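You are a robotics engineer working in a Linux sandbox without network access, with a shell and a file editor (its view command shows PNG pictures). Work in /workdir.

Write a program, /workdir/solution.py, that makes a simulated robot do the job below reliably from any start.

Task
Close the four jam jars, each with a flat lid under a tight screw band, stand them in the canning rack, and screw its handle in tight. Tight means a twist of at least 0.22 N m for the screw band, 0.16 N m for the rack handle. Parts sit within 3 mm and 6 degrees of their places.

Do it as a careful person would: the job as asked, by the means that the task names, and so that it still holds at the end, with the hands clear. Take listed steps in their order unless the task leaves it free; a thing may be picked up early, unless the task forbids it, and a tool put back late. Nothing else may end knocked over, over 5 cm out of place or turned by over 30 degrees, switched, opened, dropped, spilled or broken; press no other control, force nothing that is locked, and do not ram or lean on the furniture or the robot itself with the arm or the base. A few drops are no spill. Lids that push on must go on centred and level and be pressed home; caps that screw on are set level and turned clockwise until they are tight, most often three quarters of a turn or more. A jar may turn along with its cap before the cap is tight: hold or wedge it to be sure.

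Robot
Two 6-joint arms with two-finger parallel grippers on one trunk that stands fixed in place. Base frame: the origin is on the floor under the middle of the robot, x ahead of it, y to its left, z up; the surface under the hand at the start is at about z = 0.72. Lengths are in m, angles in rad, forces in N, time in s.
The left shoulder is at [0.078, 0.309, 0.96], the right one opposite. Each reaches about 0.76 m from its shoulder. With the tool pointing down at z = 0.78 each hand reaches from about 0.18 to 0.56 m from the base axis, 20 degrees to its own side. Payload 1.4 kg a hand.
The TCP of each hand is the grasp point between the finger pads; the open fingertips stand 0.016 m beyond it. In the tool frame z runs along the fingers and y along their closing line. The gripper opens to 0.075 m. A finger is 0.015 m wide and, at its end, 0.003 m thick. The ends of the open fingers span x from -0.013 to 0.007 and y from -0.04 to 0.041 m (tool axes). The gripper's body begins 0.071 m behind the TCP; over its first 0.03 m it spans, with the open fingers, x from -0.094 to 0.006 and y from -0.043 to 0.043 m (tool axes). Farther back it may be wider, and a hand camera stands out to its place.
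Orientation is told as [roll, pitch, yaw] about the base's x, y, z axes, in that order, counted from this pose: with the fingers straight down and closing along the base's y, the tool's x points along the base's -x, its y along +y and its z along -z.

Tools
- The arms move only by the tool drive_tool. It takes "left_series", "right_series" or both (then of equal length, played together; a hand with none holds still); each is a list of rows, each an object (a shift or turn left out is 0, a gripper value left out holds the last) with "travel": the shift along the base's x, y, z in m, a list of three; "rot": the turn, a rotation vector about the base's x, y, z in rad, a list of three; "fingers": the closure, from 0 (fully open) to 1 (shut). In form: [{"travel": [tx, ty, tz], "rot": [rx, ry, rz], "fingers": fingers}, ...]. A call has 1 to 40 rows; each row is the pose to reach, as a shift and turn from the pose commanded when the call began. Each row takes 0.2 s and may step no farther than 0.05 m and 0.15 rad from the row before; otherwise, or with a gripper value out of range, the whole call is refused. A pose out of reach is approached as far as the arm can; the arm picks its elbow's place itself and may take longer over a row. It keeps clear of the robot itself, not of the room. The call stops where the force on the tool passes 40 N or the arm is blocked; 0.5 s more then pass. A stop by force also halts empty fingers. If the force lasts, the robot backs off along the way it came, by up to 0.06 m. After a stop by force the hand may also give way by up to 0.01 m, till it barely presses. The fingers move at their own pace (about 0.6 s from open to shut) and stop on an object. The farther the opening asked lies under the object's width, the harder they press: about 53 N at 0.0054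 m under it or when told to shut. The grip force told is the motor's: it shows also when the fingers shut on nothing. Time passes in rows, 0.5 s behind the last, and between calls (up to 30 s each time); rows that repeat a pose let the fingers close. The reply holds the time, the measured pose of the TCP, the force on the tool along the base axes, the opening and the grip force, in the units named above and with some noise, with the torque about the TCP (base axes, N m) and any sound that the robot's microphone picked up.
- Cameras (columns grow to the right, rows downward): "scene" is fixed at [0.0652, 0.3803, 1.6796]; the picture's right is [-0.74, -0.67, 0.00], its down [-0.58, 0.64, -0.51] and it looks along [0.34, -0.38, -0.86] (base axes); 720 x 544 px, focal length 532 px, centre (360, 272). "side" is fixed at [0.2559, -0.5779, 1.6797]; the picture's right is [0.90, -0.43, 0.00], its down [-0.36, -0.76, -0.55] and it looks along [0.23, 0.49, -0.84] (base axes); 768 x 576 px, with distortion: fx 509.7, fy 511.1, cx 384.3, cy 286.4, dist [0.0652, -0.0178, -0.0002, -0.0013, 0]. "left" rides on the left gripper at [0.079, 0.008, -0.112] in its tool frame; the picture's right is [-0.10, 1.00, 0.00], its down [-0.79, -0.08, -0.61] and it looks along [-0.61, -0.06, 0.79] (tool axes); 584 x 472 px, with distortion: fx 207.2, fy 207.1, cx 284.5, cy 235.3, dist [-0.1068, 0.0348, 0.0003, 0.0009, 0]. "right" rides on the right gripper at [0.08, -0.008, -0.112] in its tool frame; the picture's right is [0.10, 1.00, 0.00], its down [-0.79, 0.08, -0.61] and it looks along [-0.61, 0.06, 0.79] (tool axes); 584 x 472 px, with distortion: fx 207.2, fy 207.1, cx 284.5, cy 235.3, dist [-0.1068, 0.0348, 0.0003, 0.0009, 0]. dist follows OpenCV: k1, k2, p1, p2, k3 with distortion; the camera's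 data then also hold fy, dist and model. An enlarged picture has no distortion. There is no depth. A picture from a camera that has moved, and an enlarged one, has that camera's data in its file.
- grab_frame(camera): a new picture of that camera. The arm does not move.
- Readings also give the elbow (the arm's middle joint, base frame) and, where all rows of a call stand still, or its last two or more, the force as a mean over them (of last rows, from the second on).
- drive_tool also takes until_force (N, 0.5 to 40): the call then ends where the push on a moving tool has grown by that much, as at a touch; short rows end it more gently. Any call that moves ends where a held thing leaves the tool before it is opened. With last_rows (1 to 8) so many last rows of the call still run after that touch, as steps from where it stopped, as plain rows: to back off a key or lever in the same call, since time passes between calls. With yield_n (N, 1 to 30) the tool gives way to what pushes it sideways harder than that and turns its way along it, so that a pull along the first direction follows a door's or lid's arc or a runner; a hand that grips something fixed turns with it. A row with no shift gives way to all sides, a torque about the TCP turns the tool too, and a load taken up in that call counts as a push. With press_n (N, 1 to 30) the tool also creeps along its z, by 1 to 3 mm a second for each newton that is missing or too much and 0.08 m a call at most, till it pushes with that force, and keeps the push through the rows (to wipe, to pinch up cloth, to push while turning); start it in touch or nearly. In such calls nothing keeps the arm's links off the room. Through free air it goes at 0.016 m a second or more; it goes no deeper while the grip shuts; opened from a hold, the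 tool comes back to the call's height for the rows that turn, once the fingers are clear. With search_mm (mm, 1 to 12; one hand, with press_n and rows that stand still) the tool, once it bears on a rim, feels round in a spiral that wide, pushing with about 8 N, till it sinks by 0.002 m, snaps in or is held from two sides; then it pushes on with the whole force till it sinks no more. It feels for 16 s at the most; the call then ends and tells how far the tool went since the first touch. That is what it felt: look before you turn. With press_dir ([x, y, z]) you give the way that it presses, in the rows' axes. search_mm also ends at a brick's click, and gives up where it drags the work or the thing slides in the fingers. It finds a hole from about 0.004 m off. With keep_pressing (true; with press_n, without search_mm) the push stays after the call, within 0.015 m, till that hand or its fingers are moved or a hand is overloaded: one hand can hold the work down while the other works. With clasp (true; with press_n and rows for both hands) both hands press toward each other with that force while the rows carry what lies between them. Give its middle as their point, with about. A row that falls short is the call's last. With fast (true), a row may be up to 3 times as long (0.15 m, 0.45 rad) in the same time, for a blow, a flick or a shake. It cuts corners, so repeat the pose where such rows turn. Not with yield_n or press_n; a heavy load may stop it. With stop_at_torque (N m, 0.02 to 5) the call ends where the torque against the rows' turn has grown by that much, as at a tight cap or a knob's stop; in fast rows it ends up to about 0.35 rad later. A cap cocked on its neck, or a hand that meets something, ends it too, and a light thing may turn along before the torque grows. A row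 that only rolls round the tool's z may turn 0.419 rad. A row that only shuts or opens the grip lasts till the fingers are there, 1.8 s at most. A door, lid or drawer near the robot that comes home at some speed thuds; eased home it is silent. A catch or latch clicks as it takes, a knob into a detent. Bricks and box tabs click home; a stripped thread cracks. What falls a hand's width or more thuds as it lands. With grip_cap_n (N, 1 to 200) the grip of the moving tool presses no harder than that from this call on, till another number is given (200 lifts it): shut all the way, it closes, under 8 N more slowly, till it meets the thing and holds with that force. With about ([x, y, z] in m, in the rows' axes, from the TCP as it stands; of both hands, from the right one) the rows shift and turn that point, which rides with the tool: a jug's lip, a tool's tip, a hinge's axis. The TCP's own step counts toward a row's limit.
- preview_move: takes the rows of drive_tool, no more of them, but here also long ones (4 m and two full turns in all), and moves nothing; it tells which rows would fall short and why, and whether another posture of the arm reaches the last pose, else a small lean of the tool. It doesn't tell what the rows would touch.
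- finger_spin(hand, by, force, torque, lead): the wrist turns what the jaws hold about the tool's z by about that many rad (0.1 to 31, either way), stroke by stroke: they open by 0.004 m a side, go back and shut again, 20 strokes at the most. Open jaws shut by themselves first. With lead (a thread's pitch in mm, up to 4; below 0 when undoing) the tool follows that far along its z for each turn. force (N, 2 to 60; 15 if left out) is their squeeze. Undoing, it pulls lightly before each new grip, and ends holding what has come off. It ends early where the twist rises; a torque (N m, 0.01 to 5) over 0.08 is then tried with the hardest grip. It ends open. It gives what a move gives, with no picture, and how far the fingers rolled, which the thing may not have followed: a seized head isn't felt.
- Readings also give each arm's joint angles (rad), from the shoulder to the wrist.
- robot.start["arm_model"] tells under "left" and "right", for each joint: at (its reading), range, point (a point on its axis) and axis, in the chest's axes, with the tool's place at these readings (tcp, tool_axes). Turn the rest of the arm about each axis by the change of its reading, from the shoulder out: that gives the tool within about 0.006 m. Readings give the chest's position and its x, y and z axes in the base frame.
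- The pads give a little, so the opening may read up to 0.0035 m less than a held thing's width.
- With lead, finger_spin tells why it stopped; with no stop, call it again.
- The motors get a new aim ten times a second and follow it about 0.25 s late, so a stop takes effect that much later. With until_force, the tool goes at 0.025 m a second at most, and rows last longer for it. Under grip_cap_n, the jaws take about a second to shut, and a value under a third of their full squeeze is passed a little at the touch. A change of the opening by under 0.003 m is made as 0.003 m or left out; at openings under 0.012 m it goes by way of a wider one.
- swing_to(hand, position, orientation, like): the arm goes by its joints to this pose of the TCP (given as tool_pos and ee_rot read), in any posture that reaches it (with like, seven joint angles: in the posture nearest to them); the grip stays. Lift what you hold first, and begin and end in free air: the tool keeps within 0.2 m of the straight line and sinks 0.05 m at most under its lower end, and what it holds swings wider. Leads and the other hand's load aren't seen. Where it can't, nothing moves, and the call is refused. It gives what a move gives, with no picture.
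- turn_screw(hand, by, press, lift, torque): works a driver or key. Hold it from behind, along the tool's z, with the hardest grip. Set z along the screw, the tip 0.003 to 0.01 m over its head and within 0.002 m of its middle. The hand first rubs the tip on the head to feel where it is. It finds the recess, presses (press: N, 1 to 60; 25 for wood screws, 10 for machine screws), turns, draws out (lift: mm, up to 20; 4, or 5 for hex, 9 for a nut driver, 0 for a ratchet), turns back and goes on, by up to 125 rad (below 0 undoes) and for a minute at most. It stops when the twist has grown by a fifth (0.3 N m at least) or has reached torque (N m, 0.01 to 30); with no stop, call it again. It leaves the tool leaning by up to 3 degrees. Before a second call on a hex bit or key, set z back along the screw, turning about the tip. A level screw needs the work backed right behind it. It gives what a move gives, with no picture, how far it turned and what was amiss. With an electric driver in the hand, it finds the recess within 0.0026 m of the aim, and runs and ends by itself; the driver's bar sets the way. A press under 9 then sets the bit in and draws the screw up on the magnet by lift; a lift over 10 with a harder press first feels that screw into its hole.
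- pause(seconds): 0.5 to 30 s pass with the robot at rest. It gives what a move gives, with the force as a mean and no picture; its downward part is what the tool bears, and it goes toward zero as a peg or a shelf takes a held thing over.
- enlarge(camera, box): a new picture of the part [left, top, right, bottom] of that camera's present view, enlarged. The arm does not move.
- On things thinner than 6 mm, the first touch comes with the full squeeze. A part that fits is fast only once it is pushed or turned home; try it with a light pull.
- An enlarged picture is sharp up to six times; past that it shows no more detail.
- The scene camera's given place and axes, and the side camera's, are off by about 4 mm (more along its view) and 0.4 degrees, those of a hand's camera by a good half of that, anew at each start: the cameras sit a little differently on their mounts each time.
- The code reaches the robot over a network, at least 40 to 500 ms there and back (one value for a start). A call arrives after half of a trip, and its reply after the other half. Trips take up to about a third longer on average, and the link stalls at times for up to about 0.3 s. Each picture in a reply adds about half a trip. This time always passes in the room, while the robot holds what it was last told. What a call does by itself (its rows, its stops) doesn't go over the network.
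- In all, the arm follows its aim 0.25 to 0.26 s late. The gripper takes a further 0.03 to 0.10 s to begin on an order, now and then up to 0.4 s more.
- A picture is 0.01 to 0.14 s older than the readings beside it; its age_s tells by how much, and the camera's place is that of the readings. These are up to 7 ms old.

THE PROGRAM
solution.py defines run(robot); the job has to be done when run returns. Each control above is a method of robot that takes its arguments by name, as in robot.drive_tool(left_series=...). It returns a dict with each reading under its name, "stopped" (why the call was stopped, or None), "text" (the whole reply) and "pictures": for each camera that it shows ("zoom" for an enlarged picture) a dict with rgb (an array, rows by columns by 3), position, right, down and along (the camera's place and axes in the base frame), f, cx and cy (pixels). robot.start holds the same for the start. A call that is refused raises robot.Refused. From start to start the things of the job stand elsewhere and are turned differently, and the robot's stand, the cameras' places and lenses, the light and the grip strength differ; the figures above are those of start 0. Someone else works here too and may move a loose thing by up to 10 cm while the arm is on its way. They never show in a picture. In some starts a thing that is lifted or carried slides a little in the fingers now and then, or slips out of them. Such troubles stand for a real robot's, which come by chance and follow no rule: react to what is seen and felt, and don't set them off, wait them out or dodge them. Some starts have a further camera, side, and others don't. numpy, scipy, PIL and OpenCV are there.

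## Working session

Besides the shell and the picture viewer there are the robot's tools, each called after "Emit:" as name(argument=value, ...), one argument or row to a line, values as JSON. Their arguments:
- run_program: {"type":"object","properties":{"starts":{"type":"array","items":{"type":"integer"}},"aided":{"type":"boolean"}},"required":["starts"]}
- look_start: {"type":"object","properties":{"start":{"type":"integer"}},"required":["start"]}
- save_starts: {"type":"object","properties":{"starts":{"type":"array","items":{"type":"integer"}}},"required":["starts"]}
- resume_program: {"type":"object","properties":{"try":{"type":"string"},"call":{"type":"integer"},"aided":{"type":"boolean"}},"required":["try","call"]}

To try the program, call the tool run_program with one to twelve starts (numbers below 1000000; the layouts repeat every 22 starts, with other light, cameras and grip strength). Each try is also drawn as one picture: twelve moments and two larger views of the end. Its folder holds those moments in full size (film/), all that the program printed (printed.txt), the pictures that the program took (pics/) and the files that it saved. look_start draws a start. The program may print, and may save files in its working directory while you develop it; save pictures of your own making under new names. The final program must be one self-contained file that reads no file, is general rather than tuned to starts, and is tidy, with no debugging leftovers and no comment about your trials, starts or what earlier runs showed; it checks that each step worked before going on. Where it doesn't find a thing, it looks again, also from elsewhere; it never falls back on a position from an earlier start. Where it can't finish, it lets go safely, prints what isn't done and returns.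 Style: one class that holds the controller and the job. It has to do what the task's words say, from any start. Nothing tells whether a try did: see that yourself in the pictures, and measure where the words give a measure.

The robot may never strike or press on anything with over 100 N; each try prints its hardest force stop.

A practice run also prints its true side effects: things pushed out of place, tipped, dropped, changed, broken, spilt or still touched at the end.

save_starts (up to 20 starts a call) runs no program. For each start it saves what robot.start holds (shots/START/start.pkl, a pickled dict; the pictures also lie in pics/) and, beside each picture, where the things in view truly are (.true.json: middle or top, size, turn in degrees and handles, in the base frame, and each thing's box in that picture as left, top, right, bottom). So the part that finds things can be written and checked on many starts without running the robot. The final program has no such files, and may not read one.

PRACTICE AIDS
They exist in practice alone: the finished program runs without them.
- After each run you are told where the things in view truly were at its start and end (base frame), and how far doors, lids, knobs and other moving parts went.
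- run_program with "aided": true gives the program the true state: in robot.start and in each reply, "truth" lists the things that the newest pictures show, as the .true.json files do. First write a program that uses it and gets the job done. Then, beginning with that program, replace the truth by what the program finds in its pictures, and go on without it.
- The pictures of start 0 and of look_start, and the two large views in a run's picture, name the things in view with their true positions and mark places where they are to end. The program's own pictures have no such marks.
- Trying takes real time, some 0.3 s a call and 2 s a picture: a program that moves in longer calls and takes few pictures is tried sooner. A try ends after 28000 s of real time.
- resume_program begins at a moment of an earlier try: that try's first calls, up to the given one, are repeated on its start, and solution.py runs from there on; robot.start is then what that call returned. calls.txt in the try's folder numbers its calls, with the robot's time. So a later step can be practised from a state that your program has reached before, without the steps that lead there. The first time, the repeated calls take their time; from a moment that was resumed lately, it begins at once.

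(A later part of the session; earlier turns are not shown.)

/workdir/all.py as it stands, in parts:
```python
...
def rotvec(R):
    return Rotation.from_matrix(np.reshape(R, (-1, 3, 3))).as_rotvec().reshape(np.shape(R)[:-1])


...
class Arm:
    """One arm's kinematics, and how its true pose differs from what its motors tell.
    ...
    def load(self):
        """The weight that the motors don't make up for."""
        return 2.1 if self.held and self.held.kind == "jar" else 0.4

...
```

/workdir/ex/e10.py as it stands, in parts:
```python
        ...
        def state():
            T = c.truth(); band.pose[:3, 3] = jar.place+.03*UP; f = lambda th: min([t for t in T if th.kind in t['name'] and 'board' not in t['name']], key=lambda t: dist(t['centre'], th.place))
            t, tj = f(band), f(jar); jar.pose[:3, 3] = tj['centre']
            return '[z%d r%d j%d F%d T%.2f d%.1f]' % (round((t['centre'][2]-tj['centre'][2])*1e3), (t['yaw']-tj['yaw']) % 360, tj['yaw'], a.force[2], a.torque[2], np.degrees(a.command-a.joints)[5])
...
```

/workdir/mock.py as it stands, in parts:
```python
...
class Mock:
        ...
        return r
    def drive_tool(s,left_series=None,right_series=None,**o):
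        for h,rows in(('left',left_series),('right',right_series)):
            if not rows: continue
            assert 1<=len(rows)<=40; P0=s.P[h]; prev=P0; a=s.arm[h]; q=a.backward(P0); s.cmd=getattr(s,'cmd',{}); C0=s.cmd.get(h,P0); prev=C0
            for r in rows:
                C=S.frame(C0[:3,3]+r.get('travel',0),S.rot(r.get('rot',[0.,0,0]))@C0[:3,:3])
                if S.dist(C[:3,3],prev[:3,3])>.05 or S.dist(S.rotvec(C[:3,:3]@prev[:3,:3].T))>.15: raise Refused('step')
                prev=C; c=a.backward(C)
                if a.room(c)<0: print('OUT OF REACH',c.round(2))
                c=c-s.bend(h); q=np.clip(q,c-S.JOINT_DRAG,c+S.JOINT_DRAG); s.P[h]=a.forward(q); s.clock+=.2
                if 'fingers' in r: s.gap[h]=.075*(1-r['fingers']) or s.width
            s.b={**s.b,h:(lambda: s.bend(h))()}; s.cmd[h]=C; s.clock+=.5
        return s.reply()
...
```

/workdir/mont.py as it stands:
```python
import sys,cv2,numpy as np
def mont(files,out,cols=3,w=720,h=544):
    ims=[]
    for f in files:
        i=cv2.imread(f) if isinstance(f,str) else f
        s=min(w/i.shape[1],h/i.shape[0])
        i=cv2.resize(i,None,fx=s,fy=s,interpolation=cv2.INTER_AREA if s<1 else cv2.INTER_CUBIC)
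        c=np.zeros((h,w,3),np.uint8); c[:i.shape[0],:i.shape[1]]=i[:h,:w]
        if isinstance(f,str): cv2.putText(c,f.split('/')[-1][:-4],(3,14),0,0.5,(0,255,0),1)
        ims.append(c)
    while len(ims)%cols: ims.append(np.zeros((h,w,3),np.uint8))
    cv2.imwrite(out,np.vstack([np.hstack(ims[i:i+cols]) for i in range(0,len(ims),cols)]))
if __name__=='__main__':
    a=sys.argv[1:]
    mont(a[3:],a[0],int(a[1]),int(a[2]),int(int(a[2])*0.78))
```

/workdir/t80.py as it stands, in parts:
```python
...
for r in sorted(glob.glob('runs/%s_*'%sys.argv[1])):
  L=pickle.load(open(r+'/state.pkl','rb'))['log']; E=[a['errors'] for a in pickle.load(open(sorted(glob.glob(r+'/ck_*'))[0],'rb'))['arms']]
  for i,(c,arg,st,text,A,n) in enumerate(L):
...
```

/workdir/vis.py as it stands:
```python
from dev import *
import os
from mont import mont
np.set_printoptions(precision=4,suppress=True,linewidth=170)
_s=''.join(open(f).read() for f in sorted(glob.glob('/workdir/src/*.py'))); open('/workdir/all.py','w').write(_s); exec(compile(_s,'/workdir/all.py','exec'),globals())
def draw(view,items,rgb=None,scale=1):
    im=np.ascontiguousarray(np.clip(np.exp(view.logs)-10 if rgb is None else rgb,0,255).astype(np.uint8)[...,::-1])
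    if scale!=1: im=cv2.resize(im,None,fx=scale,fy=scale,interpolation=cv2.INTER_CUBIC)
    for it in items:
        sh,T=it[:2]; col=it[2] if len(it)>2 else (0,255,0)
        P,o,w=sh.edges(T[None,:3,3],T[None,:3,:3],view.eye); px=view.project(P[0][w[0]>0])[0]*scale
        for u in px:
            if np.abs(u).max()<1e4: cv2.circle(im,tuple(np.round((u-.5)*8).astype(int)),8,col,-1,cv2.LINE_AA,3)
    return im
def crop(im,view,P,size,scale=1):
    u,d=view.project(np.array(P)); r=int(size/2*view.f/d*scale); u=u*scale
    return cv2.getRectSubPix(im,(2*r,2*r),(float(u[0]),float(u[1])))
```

Emit:
run_program(
  starts=[177,178,180,181,183,184,187,188,189,191,193,197],
  aided=true,
)

```text
start 177: the program ran to its end; ended at 1402 s after 587 calls; force stops 0; side effects: none; picture: runs/035_start177/film.png
truly, at the start (base frame, m): canning rack middle [0.499, -0.079, 0.737], turned 5.0 degrees; strawberry jam jar middle [0.686, -0.055, 0.753], turned 7.0 degrees; flat lid middle [0.559, 0.168, 0.747], turned -88.0 degrees; strawberry jam jar middle [0.646, 0.337, 0.769], turned 113.0 degrees; flat lid middle [0.557, 0.248, 0.747], turned -88.0 degrees; strawberry jam jar middle [0.647, -0.29, 0.769], turned -77.0 degrees; flat lid middle [0.557, -0.286, 0.747], turned -92.0 degrees; strawberry jam jar middle [0.644, -0.37, 0.769], turned -52.0 degrees; flat lid middle [0.554, -0.366, 0.747], turned -92.0 degrees; screw band middle [0.445, 0.159, 0.743], turned -16.0 degrees; screw band middle [0.41, 0.298, 0.739], turned -115.0 degrees; screw band middle [0.404, -0.263, 0.737], turned 129.0 degrees; screw band middle [0.412, -0.386, 0.741], turned 136.0 degrees; rack handle middle [0.654, -0.447, 0.749], turned -117.0 degrees; jam jar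 board middle [0.562, 0.243, 0.732], turned -88.0 degrees; jam jar board middle [0.559, -0.361, 0.733], turned -92.0 degrees
truly, at the end (base frame, m): canning rack middle [0.499, -0.079, 0.737], turned 5.0 degrees; strawberry jam jar middle [0.318, 0.102, 0.753], turned 7.0 degrees; flat lid middle [0.559, 0.168, 0.747], turned -88.0 degrees; strawberry jam jar middle [0.316, 0.221, 0.753], turned 163.0 degrees; flat lid middle [0.31, 0.219, 0.787], turned -113.0 degrees; strawberry jam jar middle [0.286, -0.194, 0.753], turned 4.0 degrees; flat lid middle [0.557, -0.286, 0.747], turned -92.0 degrees; strawberry jam jar middle [0.324, -0.334, 0.753], turned -8.0 degrees; flat lid middle [0.286, -0.194, 0.786], turned -105.0 degrees; screw band middle [0.445, 0.159, 0.743], turned -16.0 degrees; screw band middle [0.314, -0.04, 0.727], turned 144.0 degrees; screw band middle [0.286, -0.194, 0.783], turned 91.0 degrees; screw band middle [0.412, -0.386, 0.741], turned 136.0 degrees; rack handle middle [0.658, -0.45, 0.749], turned -44.0 degrees
LEFT ["3 jars aren't closed tight", "4 jars aren't in the rack", "the handle isn't screwed in tight"] calls 587 cpu 61 troubles 8 284 the band doesn't go over the jar's neck ; 322 the band doesn't go over the jar's neck ; 361 the band doesn't go over the jar's neck ; 405 the band doesn't go over the jar's neck ; 452 the band doesn't go over the jar's neck ; 493 the band doesn't go over the jar's neck

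start 178: the program ran to its end; ended at 2366 s after 866 calls; force stops 0; side effects: none; picture: runs/035_start178/film.png
truly, at the start (base frame, m): canning rack middle [0.504, -0.082, 0.737], turned 101.0 degrees; strawberry jam jar middle [0.689, 0.013, 0.753], turned -154.0 degrees; flat lid middle [0.551, 0.116, 0.747], turned -92.0 degrees; strawberry jam jar middle [0.627, 0.26, 0.769], turned 10.0 degrees; flat lid middle [0.553, 0.196, 0.747], turned -92.0 degrees; strawberry jam jar middle [0.487, -0.201, 0.748], turned -179.0 degrees; flat lid middle [0.558, -0.325, 0.747], turned -90.0 degrees; strawberry jam jar middle [0.637, -0.348, 0.769], turned 79.0 degrees; flat lid middle [0.558, -0.405, 0.747], turned -90.0 degrees; screw band middle [0.484, 0.105, 0.743], turned 0.0 degrees; screw band middle [0.483, 0.18, 0.743], turned -86.0 degrees; screw band middle [0.459, -0.491, 0.743], turned 141.0 degrees; screw band middle [0.38, -0.304, 0.727], turned -65.0 degrees; rack handle middle [0.708, -0.469, 0.743], turned -2.0 degrees; jam jar board middle [0.563, -0.4, 0.733], turned -90.0 degrees; jam jar board middle [0.558, 0.191, 0.732], turned -92.0 degrees
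truly, at the end (base frame, m): canning rack middle [0.504, -0.08, 0.737], turned 98.0 degrees; strawberry jam jar middle [0.465, -0.13, 0.758], turned -22.0 degrees; flat lid middle [0.465, -0.13, 0.791], turned -59.0 degrees; strawberry jam jar middle [0.453, -0.042, 0.758], turned -46.0 degrees; flat lid middle [0.453, -0.042, 0.791], turned -28.0 degrees; strawberry jam jar middle [0.552, -0.118, 0.758], turned 33.0 degrees; flat lid middle [0.541, -0.031, 0.791], turned 103.0 degrees; strawberry jam jar middle [0.541, -0.031, 0.758], turned -178.0 degrees; flat lid middle [0.553, -0.118, 0.791], turned -56.0 degrees; screw band middle [0.465, -0.13, 0.788], turned 133.0 degrees; screw band middle [0.453, -0.042, 0.788], turned -142.0 degrees; screw band middle [0.552, -0.118, 0.788], turned -105.0 degrees; screw band middle [0.541, -0.031, 0.788], turned -109.0 degrees; rack handle middle [0.504, -0.08, 0.783], turned -74.0 degrees
LEFT [] calls 866 cpu 97 troubles 0

start 180: the program ran to its end; ended at 2635 s after 1023 calls; force stops 0; side effects: none; picture: runs/035_start180/film.png
truly, at the start (base frame, m): canning rack middle [0.421, -0.066, 0.737], turned -45.0 degrees; strawberry jam jar middle [0.625, -0.082, 0.753], turned -82.0 degrees; flat lid middle [0.509, 0.157, 0.747], turned -87.0 degrees; strawberry jam jar middle [0.714, 0.245, 0.747], turned 95.0 degrees; flat lid middle [0.505, 0.237, 0.747], turned -87.0 degrees; strawberry jam jar middle [0.757, -0.403, 0.747], turned -92.0 degrees; flat lid middle [0.561, -0.3, 0.747], turned -92.0 degrees; strawberry jam jar middle [0.476, -0.499, 0.769], turned -68.0 degrees; flat lid middle [0.557, -0.38, 0.747], turned -92.0 degrees; screw band middle [0.408, 0.14, 0.743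], turned -3.0 degrees; screw band middle [0.415, 0.309, 0.743], turned -62.0 degrees; screw band middle [0.452, -0.274, 0.743], turned 14.0 degrees; screw band middle [0.392, -0.374, 0.727], turned 128.0 degrees; rack handle middle [0.631, -0.427, 0.749], turned -137.0 degrees; jam jar board middle [0.51, 0.232, 0.732], turned -87.0 degrees; yellow t-shirt middle [0.571, -0.701, 0.752], its own corners (two of the hem, then the upper outer ends) [[0.484, -0.709, 0.722], [0.557, -0.696, 0.721], [0.617, -0.8, 0.721], [0.513, -0.625, 0.721]], the middle of its top edge [0.659, -0.724, 0.722], 21% lying open
truly, at the end (base frame, m): canning rack middle [0.413, -0.055, 0.737], turned -45.0 degrees; strawberry jam jar middle [0.351, -0.054, 0.758], turned -126.0 degrees; flat lid middle [0.351, -0.054, 0.791], turned 115.0 degrees; strawberry jam jar middle [0.413, 0.008, 0.758], turned 48.0 degrees; flat lid middle [0.413, 0.008, 0.791], turned -110.0 degrees; strawberry jam jar middle [0.475, -0.057, 0.758], turned 95.0 degrees; flat lid middle [0.416, -0.118, 0.791], turned -11.0 degrees; strawberry jam jar middle [0.415, -0.117, 0.758], turned -10.0 degrees; flat lid middle [0.475, -0.057, 0.791], turned -41.0 degrees; screw band middle [0.351, -0.054, 0.788], turned 130.0 degrees; screw band middle [0.413, 0.008, 0.788], turned -134.0 degrees; screw band middle [0.475, -0.057, 0.788], turned 92.0 degrees; screw band middle [0.415, -0.117, 0.788], turned 78.0 degrees; rack handle middle [0.413, -0.055, 0.783], turned 120.0 degrees
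LEFT [] calls 1023 cpu 130 troubles 3 71 the jar isn't where it should be ; 731 the handle isn't seen in the hand ; 776 the handle isn't seen in the hand

start 181: the program ran to its end; ended at 1861 s after 787 calls; force stops 0; side effects: none; picture: runs/035_start181/film.png
truly, at the start (base frame, m): canning rack middle [0.569, -0.025, 0.737], turned -12.0 degrees; strawberry jam jar middle [0.646, 0.146, 0.769], turned 168.0 degrees; flat lid middle [0.556, 0.191, 0.747], turned -97.0 degrees; strawberry jam jar middle [0.486, 0.255, 0.769], turned -34.0 degrees; flat lid middle [0.566, 0.27, 0.747], turned -97.0 degrees; strawberry jam jar middle [0.581, -0.407, 0.769], turned -18.0 degrees; flat lid middle [0.492, -0.226, 0.747], turned -87.0 degrees; strawberry jam jar middle [0.706, -0.291, 0.748], turned 96.0 degrees; flat lid middle [0.497, -0.306, 0.747], turned -87.0 degrees; screw band middle [0.382, 0.051, 0.727], turned 75.0 degrees; screw band middle [0.49, 0.352, 0.743], turned -95.0 degrees; screw band middle [0.328, -0.301, 0.727], turned -132.0 degrees; screw band middle [0.414, -0.311, 0.743], turned -87.0 degrees; rack handle middle [0.428, -0.21, 0.749], turned 56.0 degrees; jam jar board middle [0.502, -0.301, 0.733], turned -87.0 degrees; jam jar board middle [0.571, 0.265, 0.732], turned -97.0 degrees
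truly, at the end (base frame, m): canning rack middle [0.428, -0.157, 0.753], turned -100.0 degrees; strawberry jam jar middle [0.465, -0.207, 0.774], turned -49.0 degrees; flat lid middle [0.48, -0.122, 0.807], turned -76.0 degrees; strawberry jam jar middle [0.48, -0.122, 0.774], turned -160.0 degrees; flat lid middle [0.465, -0.206, 0.807], turned 84.0 degrees; strawberry jam jar middle [0.39, -0.106, 0.774], turned 56.0 degrees; flat lid middle [0.379, -0.194, 0.807], turned 103.0 degrees; strawberry jam jar middle [0.378, -0.194, 0.774], turned -139.0 degrees; flat lid middle [0.39, -0.105, 0.807], turned -78.0 degrees; screw band middle [0.465, -0.207, 0.804], turned -106.0 degrees; screw band middle [0.48, -0.122, 0.804], turned -178.0 degrees; screw band middle [0.378, -0.194, 0.804], turned -168.0 degrees; screw band middle [0.39, -0.106, 0.804], turned -137.0 degrees; rack handle middle [0.426, -0.101, 0.792], turned 72.0 degrees
LEFT ["the handle isn't screwed in tight"] calls 787 cpu 179 troubles 12 99 the jar isn't where it should be ; 414 stopped in row 5 (right hand): the held thing left ; 530 stopped in row 10 (right hand): the held thing lef ; 720 the rack isn't where it was

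start 183: the program ran to its end; ended at 2439 s after 977 calls; force stops 0; side effects: none; picture: runs/035_start183/film.png
truly, at the start (base frame, m): canning rack middle [0.453, -0.067, 0.737], turned -154.0 degrees; strawberry jam jar middle [0.631, 0.117, 0.769], turned 19.0 degrees; flat lid middle [0.558, 0.155, 0.747], turned -90.0 degrees; strawberry jam jar middle [0.652, 0.295, 0.769], turned 98.0 degrees; flat lid middle [0.558, 0.235, 0.747], turned -90.0 degrees; strawberry jam jar middle [0.659, -0.457, 0.769], turned -21.0 degrees; flat lid middle [0.558, -0.275, 0.747], turned -90.0 degrees; strawberry jam jar middle [0.671, -0.36, 0.769], turned 11.0 degrees; flat lid middle [0.558, -0.355, 0.747], turned -90.0 degrees; screw band middle [0.42, 0.113, 0.738], turned -8.0 degrees; screw band middle [0.572, 0.321, 0.743], turned -82.0 degrees; screw band middle [0.475, -0.275, 0.743], turned -90.0 degrees; screw band middle [0.452, -0.455, 0.743], turned 151.0 degrees; rack handle middle [0.589, -0.494, 0.74], turned -48.0 degrees; jam jar board middle [0.563, 0.23, 0.732], turned -90.0 degrees; jam jar board middle [0.563, -0.35, 0.733], turned -90.0 degrees
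truly, at the end (base frame, m): canning rack middle [0.453, -0.067, 0.737], turned -157.0 degrees; strawberry jam jar middle [0.394, -0.043, 0.758], turned 142.0 degrees; flat lid middle [0.394, -0.043, 0.791], turned 169.0 degrees; strawberry jam jar middle [0.429, -0.124, 0.758], turned 166.0 degrees; flat lid middle [0.429, -0.123, 0.791], turned 12.0 degrees; strawberry jam jar middle [0.476, -0.011, 0.758], turned 177.0 degrees; flat lid middle [0.51, -0.092, 0.791], turned 148.0 degrees; strawberry jam jar middle [0.51, -0.091, 0.758], turned 168.0 degrees; flat lid middle [0.476, -0.01, 0.791], turned -20.0 degrees; screw band middle [0.429, -0.124, 0.788], turned -128.0 degrees; screw band middle [0.394, -0.043, 0.788], turned -160.0 degrees; screw band middle [0.476, -0.011, 0.788], turned 41.0 degrees; screw band middle [0.51, -0.091, 0.788], turned 179.0 degrees; rack handle middle [0.453, -0.067, 0.783], turned 120.0 degrees
LEFT [] calls 977 cpu 109 troubles 3 85 stopped in row 15 (left hand): the held thing left ; 167 the jar isn't where it was ; 706 stopped in row 5 (right hand): the held thing left

start 184: the program ran to its end; ended at 2752 s after 1005 calls; force stops 1, the hardest at 40 N; side effects: none; picture: runs/035_start184/film.png
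truly, at the start (base frame, m): canning rack middle [0.468, -0.02, 0.737], turned -15.0 degrees; strawberry jam jar middle [0.675, 0.115, 0.76], turned 145.0 degrees; flat lid middle [0.558, 0.205, 0.747], turned -90.0 degrees; strawberry jam jar middle [0.702, 0.259, 0.769], turned -14.0 degrees; flat lid middle [0.558, 0.285, 0.747], turned -90.0 degrees; strawberry jam jar middle [0.593, -0.394, 0.769], turned -65.0 degrees; flat lid middle [0.558, -0.225, 0.747], turned -90.0 degrees; strawberry jam jar middle [0.628, -0.288, 0.769], turned -88.0 degrees; flat lid middle [0.558, -0.305, 0.747], turned -90.0 degrees; screw band middle [0.404, 0.206, 0.736], turned -164.0 degrees; screw band middle [0.443, 0.323, 0.743], turned 165.0 degrees; screw band middle [0.475, -0.225, 0.743], turned -90.0 degrees; screw band middle [0.38, -0.244, 0.727], turned -101.0 degrees; rack handle middle [0.507, -0.438, 0.743], turned -54.0 degrees; jam jar board middle [0.563, -0.3, 0.733], turned -90.0 degrees; jam jar board middle [0.563, 0.28, 0.732], turned -90.0 degrees
truly, at the end (base frame, m): canning rack middle [0.464, -0.024, 0.737], turned -15.0 degrees; strawberry jam jar middle [0.432, 0.029, 0.758], turned 145.0 degrees; flat lid middle [0.433, 0.029, 0.793], turned 94.0 degrees; strawberry jam jar middle [0.409, -0.055, 0.758], turned -143.0 degrees; flat lid middle [0.409, -0.056, 0.791], turned 42.0 degrees; strawberry jam jar middle [0.495, -0.077, 0.758], turned 17.0 degrees; flat lid middle [0.495, -0.077, 0.791], turned -159.0 degrees; strawberry jam jar middle [0.519, 0.008, 0.758], turned 70.0 degrees; flat lid middle [0.519, 0.008, 0.791], turned 14.0 degrees; screw band middle [0.409, -0.055, 0.788], turned 117.0 degrees; screw band middle [0.432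, 0.029, 0.788], turned 177.0 degrees; screw band middle [0.495, -0.077, 0.788], turned 100.0 degrees; screw band middle [0.519, 0.008, 0.788], turned -154.0 degrees; rack handle middle [0.464, -0.024, 0.787], turned -38.0 degrees
LEFT ["the handle isn't screwed in tight"] calls 1005 cpu 181 troubles 12 462 stopped in row 40 (left hand): the force on the to ; 471 stopped in row 11 (left hand): the held thing left ; 641 stopped in row 12 (left hand): the held thing left ; 755 the hand doesn't get to the handle ; 786 the hand doesn't get to the handle ; 816 the hand doesn't get to the handle

start 187: the program ran to its end; ended at 2429 s after 974 calls; force stops 0; side effects: none; picture: runs/035_start187/film.png
truly, at the start (base frame, m): canning rack middle [0.508, -0.079, 0.737], turned -90.0 degrees; strawberry jam jar middle [0.685, 0.016, 0.753], turned -5.0 degrees; flat lid middle [0.558, 0.155, 0.747], turned -90.0 degrees; strawberry jam jar middle [0.642, 0.329, 0.769], turned 94.0 degrees; flat lid middle [0.558, 0.235, 0.747], turned -90.0 degrees; strawberry jam jar middle [0.695, -0.331, 0.769], turned 64.0 degrees; flat lid middle [0.563, -0.326, 0.747], turned -98.0 degrees; strawberry jam jar middle [0.642, -0.417, 0.769], turned -58.0 degrees; flat lid middle [0.553, -0.405, 0.747], turned -98.0 degrees; screw band middle [0.458, 0.099, 0.743], turned 127.0 degrees; screw band middle [0.411, 0.297, 0.738], turned -143.0 degrees; screw band middle [0.439, -0.29, 0.743], turned 92.0 degrees; screw band middle [0.39, -0.378, 0.727], turned -170.0 degrees; rack handle middle [0.609, -0.493, 0.749], turned -75.0 degrees; jam jar board middle [0.563, 0.23, 0.732], turned -90.0 degrees; jam jar board middle [0.558, -0.401, 0.733],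 turned -98.0 degrees
truly, at the end (base frame, m): canning rack middle [0.511, -0.082, 0.737], turned -90.0 degrees; strawberry jam jar middle [0.466, -0.037, 0.758], turned 133.0 degrees; flat lid middle [0.467, -0.125, 0.791], turned 65.0 degrees; strawberry jam jar middle [0.467, -0.125, 0.758], turned -22.0 degrees; flat lid middle [0.467, -0.038, 0.791], turned 81.0 degrees; strawberry jam jar middle [0.557, -0.037, 0.758], turned -100.0 degrees; flat lid middle [0.557, -0.038, 0.791], turned 49.0 degrees; strawberry jam jar middle [0.556, -0.128, 0.758], turned 143.0 degrees; flat lid middle [0.556, -0.128, 0.791], turned 173.0 degrees; screw band middle [0.467, -0.125, 0.788], turned -155.0 degrees; screw band middle [0.466, -0.037, 0.788], turned 40.0 degrees; screw band middle [0.556, -0.128, 0.788], turned 50.0 degrees; screw band middle [0.557, -0.037, 0.788], turned 129.0 degrees; rack handle middle [0.547, -0.076, 0.74], turned 80.0 degrees
LEFT ["the handle isn't screwed in tight"] calls 974 cpu 163 troubles 8 762 the handle isn't where it was ; 798 the handle isn't seen ; 830 the handle isn't seen ; 861 the handle isn't seen ; 887 the hand doesn't get to the handle ; 913 the fingers missed the handle

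start 188: the program ran to its end; ended at 1828 s after 765 calls; force stops 2, the hardest at 45 N; side effects: jj handle is still touched; picture: runs/035_start188/film.png
truly, at the start (base frame, m): canning rack middle [0.595, -0.113, 0.737], turned -17.0 degrees; strawberry jam jar middle [0.659, 0.081, 0.769], turned 159.0 degrees; flat lid middle [0.558, 0.105, 0.747], turned -90.0 degrees; strawberry jam jar middle [0.699, 0.197, 0.769], turned 10.0 degrees; flat lid middle [0.558, 0.185, 0.747], turned -90.0 degrees; strawberry jam jar middle [0.72, -0.319, 0.759], turned -19.0 degrees; flat lid middle [0.531, -0.346, 0.747], turned -87.0 degrees; strawberry jam jar middle [0.67, -0.459, 0.769], turned -177.0 degrees; flat lid middle [0.535, -0.426, 0.747], turned -87.0 degrees; screw band middle [0.416, 0.065, 0.738], turned -110.0 degrees; screw band middle [0.58, 0.264, 0.743], turned 6.0 degrees; screw band middle [0.355, -0.367, 0.727], turned -132.0 degrees; screw band middle [0.361, -0.465, 0.727], turned -134.0 degrees; rack handle middle [0.472, -0.529, 0.749], turned 111.0 degrees; jam jar board middle [0.54, -0.42, 0.733], turned -87.0 degrees; jam jar board middle [0.563, 0.18, 0.732], turned -90.0 degrees
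truly, at the end (base frame, m): canning rack middle [0.185, -0.571, 0.839], turned 14.0 degrees; strawberry jam jar middle [0.15, -0.619, 0.864], turned 133.0 degrees; flat lid middle [0.231, -0.592, 0.903], turned -87.0 degrees; strawberry jam jar middle [0.235, -0.597, 0.87], turned 80.0 degrees; flat lid middle [0.146, -0.613, 0.896], turned 133.0 degrees; strawberry jam jar middle [0.214, -0.513, 0.854], turned 147.0 degrees; flat lid middle [0.125, -0.529, 0.879], turned 64.0 degrees; strawberry jam jar middle [0.129, -0.535, 0.847], turned -128.0 degrees; flat lid middle [0.21, -0.508, 0.886], turned -143.0 degrees; screw band middle [0.146, -0.614, 0.893], turned 51.0 degrees; screw band middle [0.231, -0.592, 0.9], turned -113.0 degrees; screw band middle [0.126, -0.53, 0.877], turned -2.0 degrees; screw band middle [0.211, -0.508, 0.883], turned 85.0 degrees; rack handle middle [0.18, -0.563, 0.887], turned 99.0 degrees; jam jar board middle [0.54, -0.42, 0.733], turned -87.0 degrees
LEFT ["the handle isn't screwed in tight"] calls 765 cpu 90 troubles 10 705 the rack isn't where it was

start 189: the program ran to its end; ended at 2231 s after 906 calls; force stops 0; side effects: none; picture: runs/035_start189/film.png
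truly, at the start (base frame, m): canning rack middle [0.461, -0.065, 0.737], turned -11.0 degrees; strawberry jam jar middle [0.639, 0.036, 0.747], turned -171.0 degrees; flat lid middle [0.548, 0.147, 0.747], turned -83.0 degrees; strawberry jam jar middle [0.649, 0.281, 0.769], turned -38.0 degrees; flat lid middle [0.538, 0.227, 0.747], turned -83.0 degrees; strawberry jam jar middle [0.683, -0.319, 0.769], turned 9.0 degrees; flat lid middle [0.543, -0.291, 0.747], turned -95.0 degrees; strawberry jam jar middle [0.652, -0.449, 0.769], turned -9.0 degrees; flat lid middle [0.535, -0.371, 0.747], turned -95.0 degrees; screw band middle [0.39, 0.124, 0.735], turned 87.0 degrees; screw band middle [0.441, 0.307, 0.743], turned -137.0 degrees; screw band middle [0.46, -0.284, 0.743], turned -95.0 degrees; screw band middle [0.371, -0.338, 0.727], turned -46.0 degrees; rack handle middle [0.454, -0.49, 0.743], turned -84.0 degrees; jam jar board middle [0.544, 0.222, 0.732], turned -83.0 degrees; jam jar board middle [0.541, -0.366, 0.733], turned -95.0 degrees
truly, at the end (base frame, m): canning rack middle [0.463, -0.064, 0.737], turned -16.0 degrees; strawberry jam jar middle [0.432, -0.008, 0.758], turned -27.0 degrees; flat lid middle [0.409, -0.093, 0.791], turned 66.0 degrees; strawberry jam jar middle [0.409, -0.093, 0.758], turned 140.0 degrees; flat lid middle [0.432, -0.008, 0.791], turned 37.0 degrees; strawberry jam jar middle [0.516, -0.034, 0.758], turned 158.0 degrees; flat lid middle [0.517, -0.034, 0.791], turned 76.0 degrees; strawberry jam jar middle [0.492, -0.119, 0.758], turned -21.0 degrees; flat lid middle [0.491, -0.119, 0.791], turned 137.0 degrees; screw band middle [0.432, -0.008, 0.788], turned 8.0 degrees; screw band middle [0.409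, -0.093, 0.788], turned -43.0 degrees; screw band middle [0.492, -0.119, 0.788], turned -18.0 degrees; screw band middle [0.516, -0.034, 0.788], turned 146.0 degrees; rack handle middle [0.463, -0.064, 0.783], turned -96.0 degrees
LEFT [] calls 906 cpu 115 troubles 0

start 191: the program ran to its end; ended at 2619 s after 973 calls; force stops 0; side effects: none; picture: runs/035_start191/film.png
truly, at the start (base frame, m): canning rack middle [0.541, -0.047, 0.737], turned 0.0 degrees; strawberry jam jar middle [0.707, -0.099, 0.753], turned 178.0 degrees; flat lid middle [0.545, 0.153, 0.747], turned -92.0 degrees; strawberry jam jar middle [0.669, 0.211, 0.769], turned -129.0 degrees; flat lid middle [0.548, 0.233, 0.747], turned -92.0 degrees; strawberry jam jar middle [0.656, -0.272, 0.769], turned -15.0 degrees; flat lid middle [0.553, -0.262, 0.747], turned -85.0 degrees; strawberry jam jar middle [0.66, -0.36, 0.769], turned -111.0 degrees; flat lid middle [0.561, -0.342, 0.747], turned -85.0 degrees; screw band middle [0.441, 0.104, 0.743], turned -81.0 degrees; screw band middle [0.47, 0.261, 0.743], turned -17.0 degrees; screw band middle [0.458, -0.462, 0.743], turned -127.0 degrees; screw band middle [0.469, -0.253, 0.743], turned -137.0 degrees; rack handle middle [0.545, -0.425, 0.749], turned -121.0 degrees; jam jar board middle [0.552, 0.227, 0.732], turned -92.0 degrees; yellow t-shirt middle [0.571, -0.701, 0.752], its own corners (two of the hem, then the upper outer ends) [[0.484, -0.709, 0.722], [0.557, -0.696, 0.721], [0.617, -0.8, 0.721], [0.513, -0.625, 0.721]], the middle of its top edge [0.659, -0.724, 0.722], 21% lying open
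truly, at the end (base frame, m): canning rack middle [0.55, -0.045, 0.737], turned -6.0 degrees; strawberry jam jar middle [0.598, -0.006, 0.758], turned 71.0 degrees; flat lid middle [0.597, -0.006, 0.791], turned 11.0 degrees; strawberry jam jar middle [0.502, -0.084, 0.758], turned 162.0 degrees; flat lid middle [0.502, -0.083, 0.791], turned 81.0 degrees; strawberry jam jar middle [0.51, 0.004, 0.758], turned 176.0 degrees; flat lid middle [0.588, -0.092, 0.791], turned 1.0 degrees; strawberry jam jar middle [0.588, -0.092, 0.758], turned 30.0 degrees; flat lid middle [0.511, 0.004, 0.791], turned -66.0 degrees; screw band middle [0.502, -0.084, 0.788], turned -167.0 degrees; screw band middle [0.598, -0.006, 0.788], turned 145.0 degrees; screw band middle [0.51, 0.004, 0.788], turned 31.0 degrees; screw band middle [0.588, -0.092, 0.788], turned -149.0 degrees; rack handle middle [0.55, -0.045, 0.783], turned -177.0 degrees
LEFT [] calls 973 cpu 165 troubles 3 575 stopped in row 7 (right hand): the held thing left ; 619 stopped in row 5 (right hand): the held thing left ; 667 stopped in row 9 (right hand): the held thing left

start 193: the program ran to its end; ended at 2092 s after 761 calls; force stops 0; side effects: child tee was pushed out of place; picture: runs/035_start193/film.png
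truly, at the start (base frame, m): canning rack middle [0.573, -0.058, 0.737], turned -65.0 degrees; strawberry jam jar middle [0.732, 0.141, 0.747], turned 87.0 degrees; flat lid middle [0.54, 0.163, 0.747], turned -91.0 degrees; strawberry jam jar middle [0.443, 0.329, 0.769], turned 39.0 degrees; flat lid middle [0.541, 0.243, 0.747], turned -91.0 degrees; strawberry jam jar middle [0.657, -0.257, 0.769], turned -25.0 degrees; flat lid middle [0.55, -0.268, 0.747], turned -90.0 degrees; strawberry jam jar middle [0.613, -0.533, 0.747], turned 177.0 degrees; flat lid middle [0.55, -0.348, 0.747], turned -90.0 degrees; screw band middle [0.37, 0.086, 0.727], turned -172.0 degrees; screw band middle [0.458, 0.244, 0.743], turned -91.0 degrees; screw band middle [0.393, -0.293, 0.736], turned 172.0 degrees; screw band middle [0.431, -0.375, 0.743], turned 164.0 degrees; rack handle middle [0.536, -0.419, 0.749], turned 101.0 degrees; jam jar board middle [0.546, 0.238, 0.732], turned -91.0 degrees; jam jar board middle [0.555, -0.343, 0.733], turned -90.0 degrees
truly, at the end (base frame, m): canning rack middle [0.339, -0.181, 0.737], turned 89.0 degrees; strawberry jam jar middle [0.295, -0.224, 0.758], turned 10.0 degrees; flat lid middle [0.295, -0.225, 0.791], turned -71.0 degrees; strawberry jam jar middle [0.381, -0.226, 0.758], turned 112.0 degrees; flat lid middle [0.381, -0.226, 0.791], turned -67.0 degrees; strawberry jam jar middle [0.386, -0.139, 0.758], turned -29.0 degrees; flat lid middle [0.295, -0.136, 0.791], turned -40.0 degrees; strawberry jam jar middle [0.295, -0.135, 0.758], turned -30.0 degrees; flat lid middle [0.386, -0.138, 0.791], turned 105.0 degrees; screw band middle [0.295, -0.224, 0.788], turned -49.0 degrees; screw band middle [0.381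, -0.226, 0.788], turned 128.0 degrees; screw band middle [0.386, -0.139, 0.788], turned 74.0 degrees; screw band middle [0.295, -0.135, 0.788], turned -9.0 degrees; rack handle middle [0.339, -0.181, 0.787], turned -62.0 degrees
LEFT ["the handle isn't screwed in tight"] calls 761 cpu 101 troubles 10 129 the jar isn't where it was ; 692 the handle isn't seen in the hand

start 197: the program ran to its end; ended at 2570 s after 1034 calls; force stops 0; side effects: none; picture: runs/035_start197/film.png
truly, at the start (base frame, m): canning rack middle [0.455, -0.117, 0.737], turned 93.0 degrees; strawberry jam jar middle [0.682, -0.006, 0.753], turned -154.0 degrees; flat lid middle [0.558, 0.105, 0.747], turned -90.0 degrees; strawberry jam jar middle [0.575, 0.283, 0.769], turned 10.0 degrees; flat lid middle [0.558, 0.185, 0.747], turned -90.0 degrees; strawberry jam jar middle [0.538, -0.6, 0.747], turned -1.0 degrees; flat lid middle [0.549, -0.334, 0.747], turned -89.0 degrees; strawberry jam jar middle [0.685, -0.405, 0.769], turned 7.0 degrees; flat lid middle [0.551, -0.413, 0.747], turned -89.0 degrees; screw band middle [0.421, 0.061, 0.738], turned -36.0 degrees; screw band middle [0.443, 0.238, 0.743], turned -5.0 degrees; screw band middle [0.466, -0.371, 0.743], turned -128.0 degrees; screw band middle [0.444, -0.465, 0.743], turned -163.0 degrees; rack handle middle [0.57, -0.478, 0.749], turned -80.0 degrees; yellow t-shirt middle [0.571, -0.751, 0.752], its own corners (two of the hem, then the upper outer ends) [[0.484, -0.759, 0.722], [0.557, -0.746, 0.721], [0.617, -0.85, 0.721], [0.513, -0.675, 0.721]], the middle of its top edge [0.659, -0.774, 0.722], 21% lying open; jam jar board middle [0.563, 0.18, 0.732], turned -90.0 degrees
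truly, at the end (base frame, m): canning rack middle [0.441, -0.128, 0.737], turned 90.0 degrees; strawberry jam jar middle [0.396, -0.172, 0.758], turned -66.0 degrees; flat lid middle [0.396, -0.172, 0.791], turned 142.0 degrees; strawberry jam jar middle [0.397, -0.082, 0.758], turned -179.0 degrees; flat lid middle [0.397, -0.082, 0.791], turned -157.0 degrees; strawberry jam jar middle [0.484, -0.172, 0.758], turned 151.0 degrees; flat lid middle [0.484, -0.085, 0.791], turned -140.0 degrees; strawberry jam jar middle [0.484, -0.084, 0.758], turned -168.0 degrees; flat lid middle [0.484, -0.172, 0.791], turned -122.0 degrees; screw band middle [0.397, -0.082, 0.788], turned -158.0 degrees; screw band middle [0.396, -0.172, 0.788], turned 29.0 degrees; screw band middle [0.484, -0.084, 0.788], turned 13.0 degrees; screw band middle [0.484, -0.172, 0.788], turned -2.0 degrees; rack handle middle [0.441, -0.128, 0.783], turned -119.0 degrees
LEFT [] calls 1034 cpu 217 troubles 1 758 the handle isn't seen in the hand
```

```bash
cd /workdir; for n in 178 180 181 183 184 187 188 189 191 193 197; do echo "== $n"; grep -A100 -m1 'grip handle' runs/035_start$n/log.txt | grep 'gauge\|insert\|!!\|sight handle' | head -8 | cut -c1-175; done
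```

```text
== 178
627    gauge v8 1.7 foot -1.5 -6.2 69.7 moved 1.8 -5.1 -3.2 tilt 3.5/3 relerr -0.5 0.9 -0.2
635    insert 17.4 15.3 15.5 15.2 14.6 17.1 0.5 -0.9
646    gauge v8 1.5 foot 0.0 -0.0 11.3 moved 0.0 0.1 0.2 tilt 0.2/0 relerr -0.1 0.2 0.4
651    sight handle  2.4 v1 moved 0.3 -0.0 -0.0  err 0.4 -0.0 1.1 | rack 0.0 0.0 -50.0
674    sight handle  2.4 v1 moved 0.4 0.2 0.2  err 0.9 0.1 -0.3 | rack 0.0 0.0 -50.0
698    sight handle  2.5 v1 moved 0.2 0.3 0.3  err 1.1 0.5 0.3 | rack 0.0 0.0 -49.0
721    sight handle  2.4 v1 moved -0.1 -0.2 0.2  err 1.0 0.3 -0.3 | rack 0.0 0.0 -49.0
744    sight handle  2.4 v1 moved 0.0 -0.1 0.8  err 1.0 0.2 0.8 | rack 0.0 0.0 -48.0
== 180
691    sight handle  2.5 v1 moved -0.5 -1.2 0.1  err 1.0 -0.8 0.6 tilt 85/84
695    sight handle  2.4 v1 moved 0.7 1.8 0.5  err 1.7 1.0 1.1 tilt 83/84
710    gauge v7 2.2 foot -2.4 2.1 71.1 moved 0.4 -0.4 0.0 tilt 1.6/2 relerr -0.5 -0.1 -0.6
720    insert 14.6 14.9 17.7 14.8 15.5 15.5 15.6 15.8 0.4 -0.4
731    gauge v7 0.9 foot -0.5 -0.1 11.6 moved 0.0 0.0 0.0 tilt 0.2/0 relerr -0.3 0.0 -0.0
731 !! the handle isn't seen in the hand @mount/gauge/gauge
752    gauge v7 2.4 foot -4.7 -0.1 70.5 moved 0.3 -0.7 -0.7 tilt 1.8/2 relerr 0.0 0.3 -2.6
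764    insert 14.2 14.5 13.0 12.7 15.7 15.8 17.1 16.2 16.4 17.0 -0.6 -1.0
== 181
695    gauge v6 1.8 foot 0.7 -4.3 70.9 moved -0.2 -2.5 -4.2 tilt 1.4/1 relerr -0.2 0.2 -0.4
701    insert 9.7 18.0 18.9 16.9 -1.1 -1.7
709    gauge v4 1.6 foot 8.2 0.6 11.4 moved 9.6 2.2 0.7 tilt 5.1/0 relerr 3.6 0.5 -0.1
720    gauge v4 0.5 foot -23.8 -26.3 18.9 moved 0.0 0.0 0.0 tilt 9.3/2 relerr -20.2 -18.4 2.9
720 !! the rack isn't where it was @mount/gauge/gauge
784    sight handle  0.8 v2 moved 0.0 0.0 0.0  err -17.2 37.2 -58.5 tilt 84/20 | rack 2.0 -56.0 -39.0
== 183
738    gauge v7 1.9 foot -3.8 -3.4 73.5 moved 1.3 2.6 1.7 tilt 2.1/1 relerr -1.7 0.1 -1.0
751    insert 13.7 13.2 15.9 18.0 17.3 18.0 8.6 16.4 15.6 16.4 16.4 0.3 0.3
761    gauge v7 1.4 foot 0.1 -0.8 11.1 moved -1.6 -1.2 -1.0 tilt 1.1/0 relerr 0.1 0.2 -0.4
765    sight handle  1.9 v1 moved 0.7 -0.3 0.0  err -0.4 0.0 0.5 | rack 0.0 0.0 -50.0
787    sight handle  2.2 v1 moved -0.3 -0.6 0.7  err -0.7 -0.6 0.2 | rack 0.0 0.0 -50.0
811    sight handle  2.2 v1 moved -0.2 0.5 0.1  err 0.0 -0.1 0.1 | rack 0.0 0.0 -49.0
834    sight handle  2.2 v1 moved 0.1 -0.7 0.5  err 0.1 -0.8 0.0 | rack 0.0 0.0 -49.0
859    sight handle  2.2 v1 moved -0.6 0.5 0.1  err -0.5 -0.3 0.1 | rack 0.0 0.0 -48.0
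== 184
711    gauge v8 2.2 foot -4.7 -5.5 64.4 moved -1.4 -0.9 -5.7 tilt 1.2/2 relerr 0.1 -0.2 -4.2
726    insert 8.1 9.2 9.8 9.9 10.9 11.4 11.2 13.5 12.7 10.3 12.8 12.9 11.2 -1.6 -2.3
738    gauge v8 1.5 foot 4.2 -1.7 10.5 moved 4.9 2.3 0.8 tilt 2.8/0 relerr 2.2 -0.3 -3.1
742    sight handle  2.2 v1 moved -3.4 -0.7 1.1  err 0.3 0.2 -0.5 | rack 0.0 0.0 -50.0
755 !! the hand doesn't get to the handle @screw_in/regrip/take/grasp/grasp
773    sight handle  2.3 v1 moved 0.0 0.1 1.0  err 0.2 -0.3 -0.1 | rack 0.0 0.0 -50.0
786 !! the hand doesn't get to the handle @screw_in/regrip/take/grasp/grasp
803    sight handle  2.4 v1 moved 0.1 0.3 1.1  err 0.3 -0.0 -0.1 | rack 0.0 0.0 -50.0
== 187
614    gauge v6 2.2 foot -2.1 -5.4 68.1 moved -0.6 -1.8 -5.5 tilt 0.9/4 relerr 1.1 -1.6 -1.9
651    insert 16.6 18.6 15.5 15.4 14.8 16.5 16.0 14.1 16.7 8.0 12.2 16.1 17.0 19.0 19.4 16.7 17.0 15.6 7.4 12.7 14.8 20.3 15.2 15.6 14.7 14.7 19.0 17.8 16.6 7.5 14.0 18.5 17.1
661    gauge v4 2.4 foot -1.7 1.5 74.9 moved -0.5 -1.3 1.1 tilt 1.4/5 relerr 1.4 -1.1 0.8
687    insert 17.8 15.7 16.1 15.3 15.6 17.9 17.8 15.8 6.9 13.5 17.1 7.2 13.0 17.2 20.3 18.3 15.4 15.4 17.3 6.9 13.5 17.1 17.2 16.5 7.6 10.9
697    gauge v4 2.4 foot -0.1 2.2 77.3 moved -2.2 1.8 -0.1 tilt 0.6/4 relerr 2.1 -0.3 1.2
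729    insert 18.1 15.8 16.6 15.0 15.0 16.2 17.3 6.9 13.5 18.1 18.3 16.6 17.8 6.7 12.6 17.8 17.8 17.8 16.4 16.3 16.9 6.9 11.9 16.9 18.0 17.0 16.8 16.8 15.2 15.8 6.9 13.0
739    gauge v4 2.3 foot 2.1 -10.3 76.0 moved 2.0 -6.9 1.1 tilt 5.9/3 relerr 2.1 -4.5 0.7
746    insert 16.8 16.7 17.6 15.9 17.9 0.2 -2.7
== 188
659    sight handle  2.8 v1 moved 0.3 -0.8 0.9  err 0.6 0.2 1.4 tilt 87/84
661    sight handle  2.4 v1 moved -1.6 -0.4 -1.5  err -1.0 -0.1 -0.1 tilt 85/84
677    gauge v7 1.9 foot -1.6 0.5 73.3 moved 0.8 0.5 -0.3 tilt 0.5/1 relerr -0.0 -1.6 -2.5
685    insert 13.5 13.4 16.1 16.7 15.3 15.5 -0.4 -0.4
696    gauge v7 1.4 foot -22.7 -9.0 18.1 moved -22.4 -9.2 6.5 tilt 17.8/0 relerr -8.5 -2.5 3.9
705    gauge v3 1.0 foot 1.4 -7.2 22.5 moved 0.0 0.0 0.0 tilt 14.4/8 relerr -8.0 -7.7 -2.9
705 !! the rack isn't where it was @mount/gauge/gauge
== 189
665    gauge v8 1.8 foot -3.4 -3.2 71.8 moved -2.7 -1.6 -6.6 tilt 2.1/2 relerr -0.9 0.5 -3.3
685    insert 13.7 14.4 14.9 15.2 15.5 19.2 16.3 16.4 16.4 18.1 17.2 16.1 16.0 7.6 12.4 19.2 13.9 15.6 -0.2 -2.1
696    gauge v8 1.7 foot 0.2 -0.3 11.2 moved 0.1 -0.0 1.3 tilt 0.4/0 relerr -0.1 -0.1 -1.9
701    sight handle  2.5 v1 moved 1.4 -0.9 1.1  err -0.1 -0.1 -0.0 | rack 0.0 0.0 -50.0
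724    sight handle  2.1 v1 moved 0.2 0.2 0.4  err 0.1 0.1 -0.1 | rack 0.0 0.0 -50.0
747    sight handle  2.0 v1 moved 0.1 0.0 0.3  err 0.2 0.2 0.3 | rack 0.0 0.0 -49.0
769    sight handle  2.1 v1 moved -0.2 -0.9 0.7  err 0.0 -0.7 0.2 | rack 0.0 0.0 -49.0
792    sight handle  2.1 v1 moved 0.2 -0.3 1.0  err 0.3 -1.1 1.0 | rack 0.0 0.0 -48.0
== 191
698    gauge v8 1.9 foot -3.4 -4.6 69.1 moved -0.4 -3.1 2.2 tilt 2.1/1 relerr -0.1 0.3 -2.1
713    insert 15.4 15.4 15.8 15.9 18.3 14.4 17.7 16.7 17.6 19.6 15.2 15.7 19.0 -0.8 -1.1
724    gauge v8 1.6 foot 0.3 -0.2 11.0 moved 1.5 -0.2 0.4 tilt 0.1/0 relerr 0.3 -0.1 -1.1
729    sight handle  2.4 v1 moved -0.1 -5.4 1.0  err 1.0 -4.7 0.9 | rack 0.0 0.0 -50.0
749    sight handle  2.6 v1 moved 1.0 -0.4 0.6  err 1.0 -5.1 0.2 | rack 0.0 0.0 -50.0
770    sight handle  2.7 v1 moved -0.4 0.8 0.4  err -0.4 -4.3 0.7 tilt 2/0 | rack 0.0 0.0 -49.0
790    sight handle  2.5 v1 moved 1.8 -0.3 0.6  err 0.4 -4.6 0.5 | rack 0.0 0.0 -49.0
809    sight handle  2.5 v1 moved 0.3 -0.0 0.6  err 0.7 -4.7 0.2 | rack 0.0 0.0 -49.0
== 193
653    sight handle  2.8 v1 moved -2.1 -0.7 0.6  err 1.7 1.4 1.1 tilt 87/84
655    sight handle  2.5 v1 moved -1.3 0.5 -0.2  err 0.4 2.0 1.0 tilt 81/84
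672    gauge v7 1.9 foot -7.0 -0.6 72.1 moved -2.2 -4.2 2.3 tilt 4.5/4 relerr -1.2 -0.8 -3.5
681    insert 13.6 15.0 16.2 7.1 14.7 13.8 17.0 0.5 -1.6
692    gauge v7 0.8 foot 0.4 0.3 10.5 moved 0.0 0.0 0.0 tilt 0.1/0 relerr 0.5 0.3 -0.9
692 !! the handle isn't seen in the hand @mount/gauge/gauge
758    sight handle  0.5 v2 moved 0.0 0.0 0.0  err 22.8 -21.4 -53.5 tilt 84/0 | rack 0.0 0.0 -50.0
== 197
652    gauge v8 1.7 foot -2.6 -6.0 71.0 moved 1.0 -6.3 1.4 tilt 3.8/4 relerr 0.3 0.4 -1.4
656    insert 16.0 16.0 1.4 -1.6
667    gauge v8 1.8 foot 1.4 7.9 11.5 moved 1.3 8.3 0.9 tilt 5.0/0 relerr 0.8 3.5 0.0
681    gauge v8 1.7 foot -1.2 -4.0 66.6 moved 2.6 -4.2 1.5 tilt 3.9/4 relerr 0.5 0.1 0.2
695    insert 15.8 15.3 16.4 6.9 13.8 16.8 15.2 15.5 17.3 16.4 16.7 16.7 3.0 -1.0
707    gauge v8 1.6 foot -4.4 12.9 10.4 moved -4.6 12.7 -0.2 tilt 9.0/0 relerr -1.8 5.4 -1.5
721    gauge v8 1.9 foot 6.1 -9.2 77.0 moved 8.2 -8.6 4.0 tilt 8.0/8 relerr -0.2 0.5 0.2
733    insert 16.0 15.4 16.0 14.8 16.1 16.8 19.4 16.6 18.1 17.9 -1.0 -1.1
```

```bash
cd /workdir && cat > t84.py <<'EOF'
import sys
from vis import *
r=glob.glob('runs/*'+sys.argv[1])[0]; L=pickle.load(open(r+'/state.pkl','rb'))['log']; k='lr'.index(sys.argv[2]); a=Arm('x',1-2*k); P0=None
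for c,arg,st,text,A,n in L:
    if int(sys.argv[3])<=n<=int(sys.argv[4]) and (('left','right')[k]+'_series' in arg or c!='drive_tool'):
        q,P,F,T,g,cmd=A[k]; P0=P if P0 is None else P0
        print(n,c[:5],(1e3*(P[:3,3]-P0[:3,3])).round(1),'rot',np.degrees(rotvec(P[:3,:3]@P0[:3,:3].T)).round(1),'F',F,'T',T,'g%.1f'%(g*1e3),st or '')
EOF
for a in "035_start193 r 679 696" "035_start180 r 718 735" "035_start197 r 655 671" "035_start188 r 684 699" "035_start181 r 700 712"; do echo $a; python3 t84.py $a | cut -c1-150; done
```

```text
035_start193 r 679 696
679 drive [0. 0. 0.] rot [0. 0. 0.] F [-0.3 -0.4 -2.9] T [-0.01  0.    0.  ] g30.7 
680 drive [ -2.2  -0.4 -16.5] rot [-0.1  0.2  0. ] F [0.1 0.3 0.2] T [-0.01  0.02  0.04] g30.7 
681 drive [ -2.   -0.5 -18.6] rot [-0.2 -0.1  0.1] F [-3.6 -1.7  2. ] T [-0.14  0.04 -0.08] g30.7 
693 pause [ -1.7   0.3 -18.6] rot [-0.1 -0.1  0.4] F [-3.5 -1.2  1.8] T [-0.1  -0.07 -0.05] g30.7 
694 pause [ -1.7   0.3 -18.6] rot [-0.1 -0.1  0.4] F [-3.3 -0.5  1.4] T [-0.12 -0.09 -0.03] g30.7 
695 drive [-10.   -7.5 -14.9] rot [-3.3  3.5 -0.4] F [ 1.1  1.9 -6.9] T [-0.22 -0.32 -0.02] g31.0 
696 drive [-396.2 -491.5   88.2] rot [  11.9   79.9 -102.7] F [  4.3  -0.1 -16.8] T [-0.1  -0.25  0.07] g30.5 
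035_start180 r 718 735
724 drive [0. 0. 0.] rot [0. 0. 0.] F [0.5 0.3 0.2] T [ 0.01  0.04 -0.06] g43.8 
725 drive [ 8.4 55.5 -4.7] rot [ 0.5 -3.5 10.7] F [1.1 0.6 0.2] T [-0.01 -0.01  0.01] g43.8 
728 drive [-200.9  -36.8   -6.4] rot [ 13.1 -10.4 -63.8] F [1.6 0.9 1. ] T [-0.02  0.04 -0.01] g43.8 
731 drive [-391.  -354.6   25.2] rot [   6.7   26.8 -156.1] F [ 0.4  1.7 -0.5] T [-0.01 -0.01 -0.01] g43.8 
732 pause [-391.  -354.5   25.2] rot [   6.7   26.8 -156.2] F [ 0.4  1.5 -1.5] T [-0.02  0.03  0.01] g43.8 
734 pause [-391.  -354.6   25.4] rot [   6.7   26.8 -156.2] F [-0.8  1.5  0.1] T [-0.03 -0.03  0.03] g43.8 
035_start197 r 655 671
655 drive [0. 0. 0.] rot [0. 0. 0.] F [-1.4  0.7 -0.3] T [-0.03  0.03  0.  ] g31.1 
656 drive [ 0.5 -0.8 -3. ] rot [-0.   0.1  0.1] F [-3.5  0.   1.2] T [-0.16 -0.08 -0.07] g31.1 
668 drive [-0.6 -1.6 52.8] rot [-4.9  2.   7. ] F [-0.6  0.4 -2.3] T [ 0.03 -0.04 -0.01] g30.7 
035_start188 r 684 699
684 drive [0. 0. 0.] rot [0. 0. 0.] F [-0.8  0.   2.5] T [-0.03  0.29 -0.07] g30.7 
685 drive [0.1 0.  0.1] rot [ 0. -0. -0.] F [-2.7 -0.5  2.2] T [-0.05  0.2  -0.01] g30.7 
697 drive [-17.3   9.6  14. ] rot [ -5.4 -12.2 -55.4] F [ 0.7  0.2 -6. ] T [ 0.71  0.25 -0.03] g31.0 
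035_start181 r 700 712
700 drive [0. 0. 0.] rot [0. 0. 0.] F [1.9 1.2 1.3] T [-0.02  0.07  0.14] g30.7 
701 drive [-0.3 -0.2 -0.6] rot [-0.2  0.1  0.3] F [-0.5 -0.6 -1.8] T [-0.13 -0.1   0.07] g30.7 
709 swing [-0.3 -0.2 -0.1] rot [-0.2  0.1  0.3] F [-1.5 -1.2 -1. ] T [-0.19 -0.02  0.04] g30.7 
710 drive [-73.8 -35.5  22.5] rot [  57.7   -7.2 -124.3] F [-5.2 -3.5 -9.8] T [-0.24  0.26  0.05] g30.7 
711 drive [-10.1 -18.9   8.3] rot [ -5.2  14.  119. ] F [ 2.5  2.2 -7.8] T [-0.39 -0.32 -0.05] g30.7 
```

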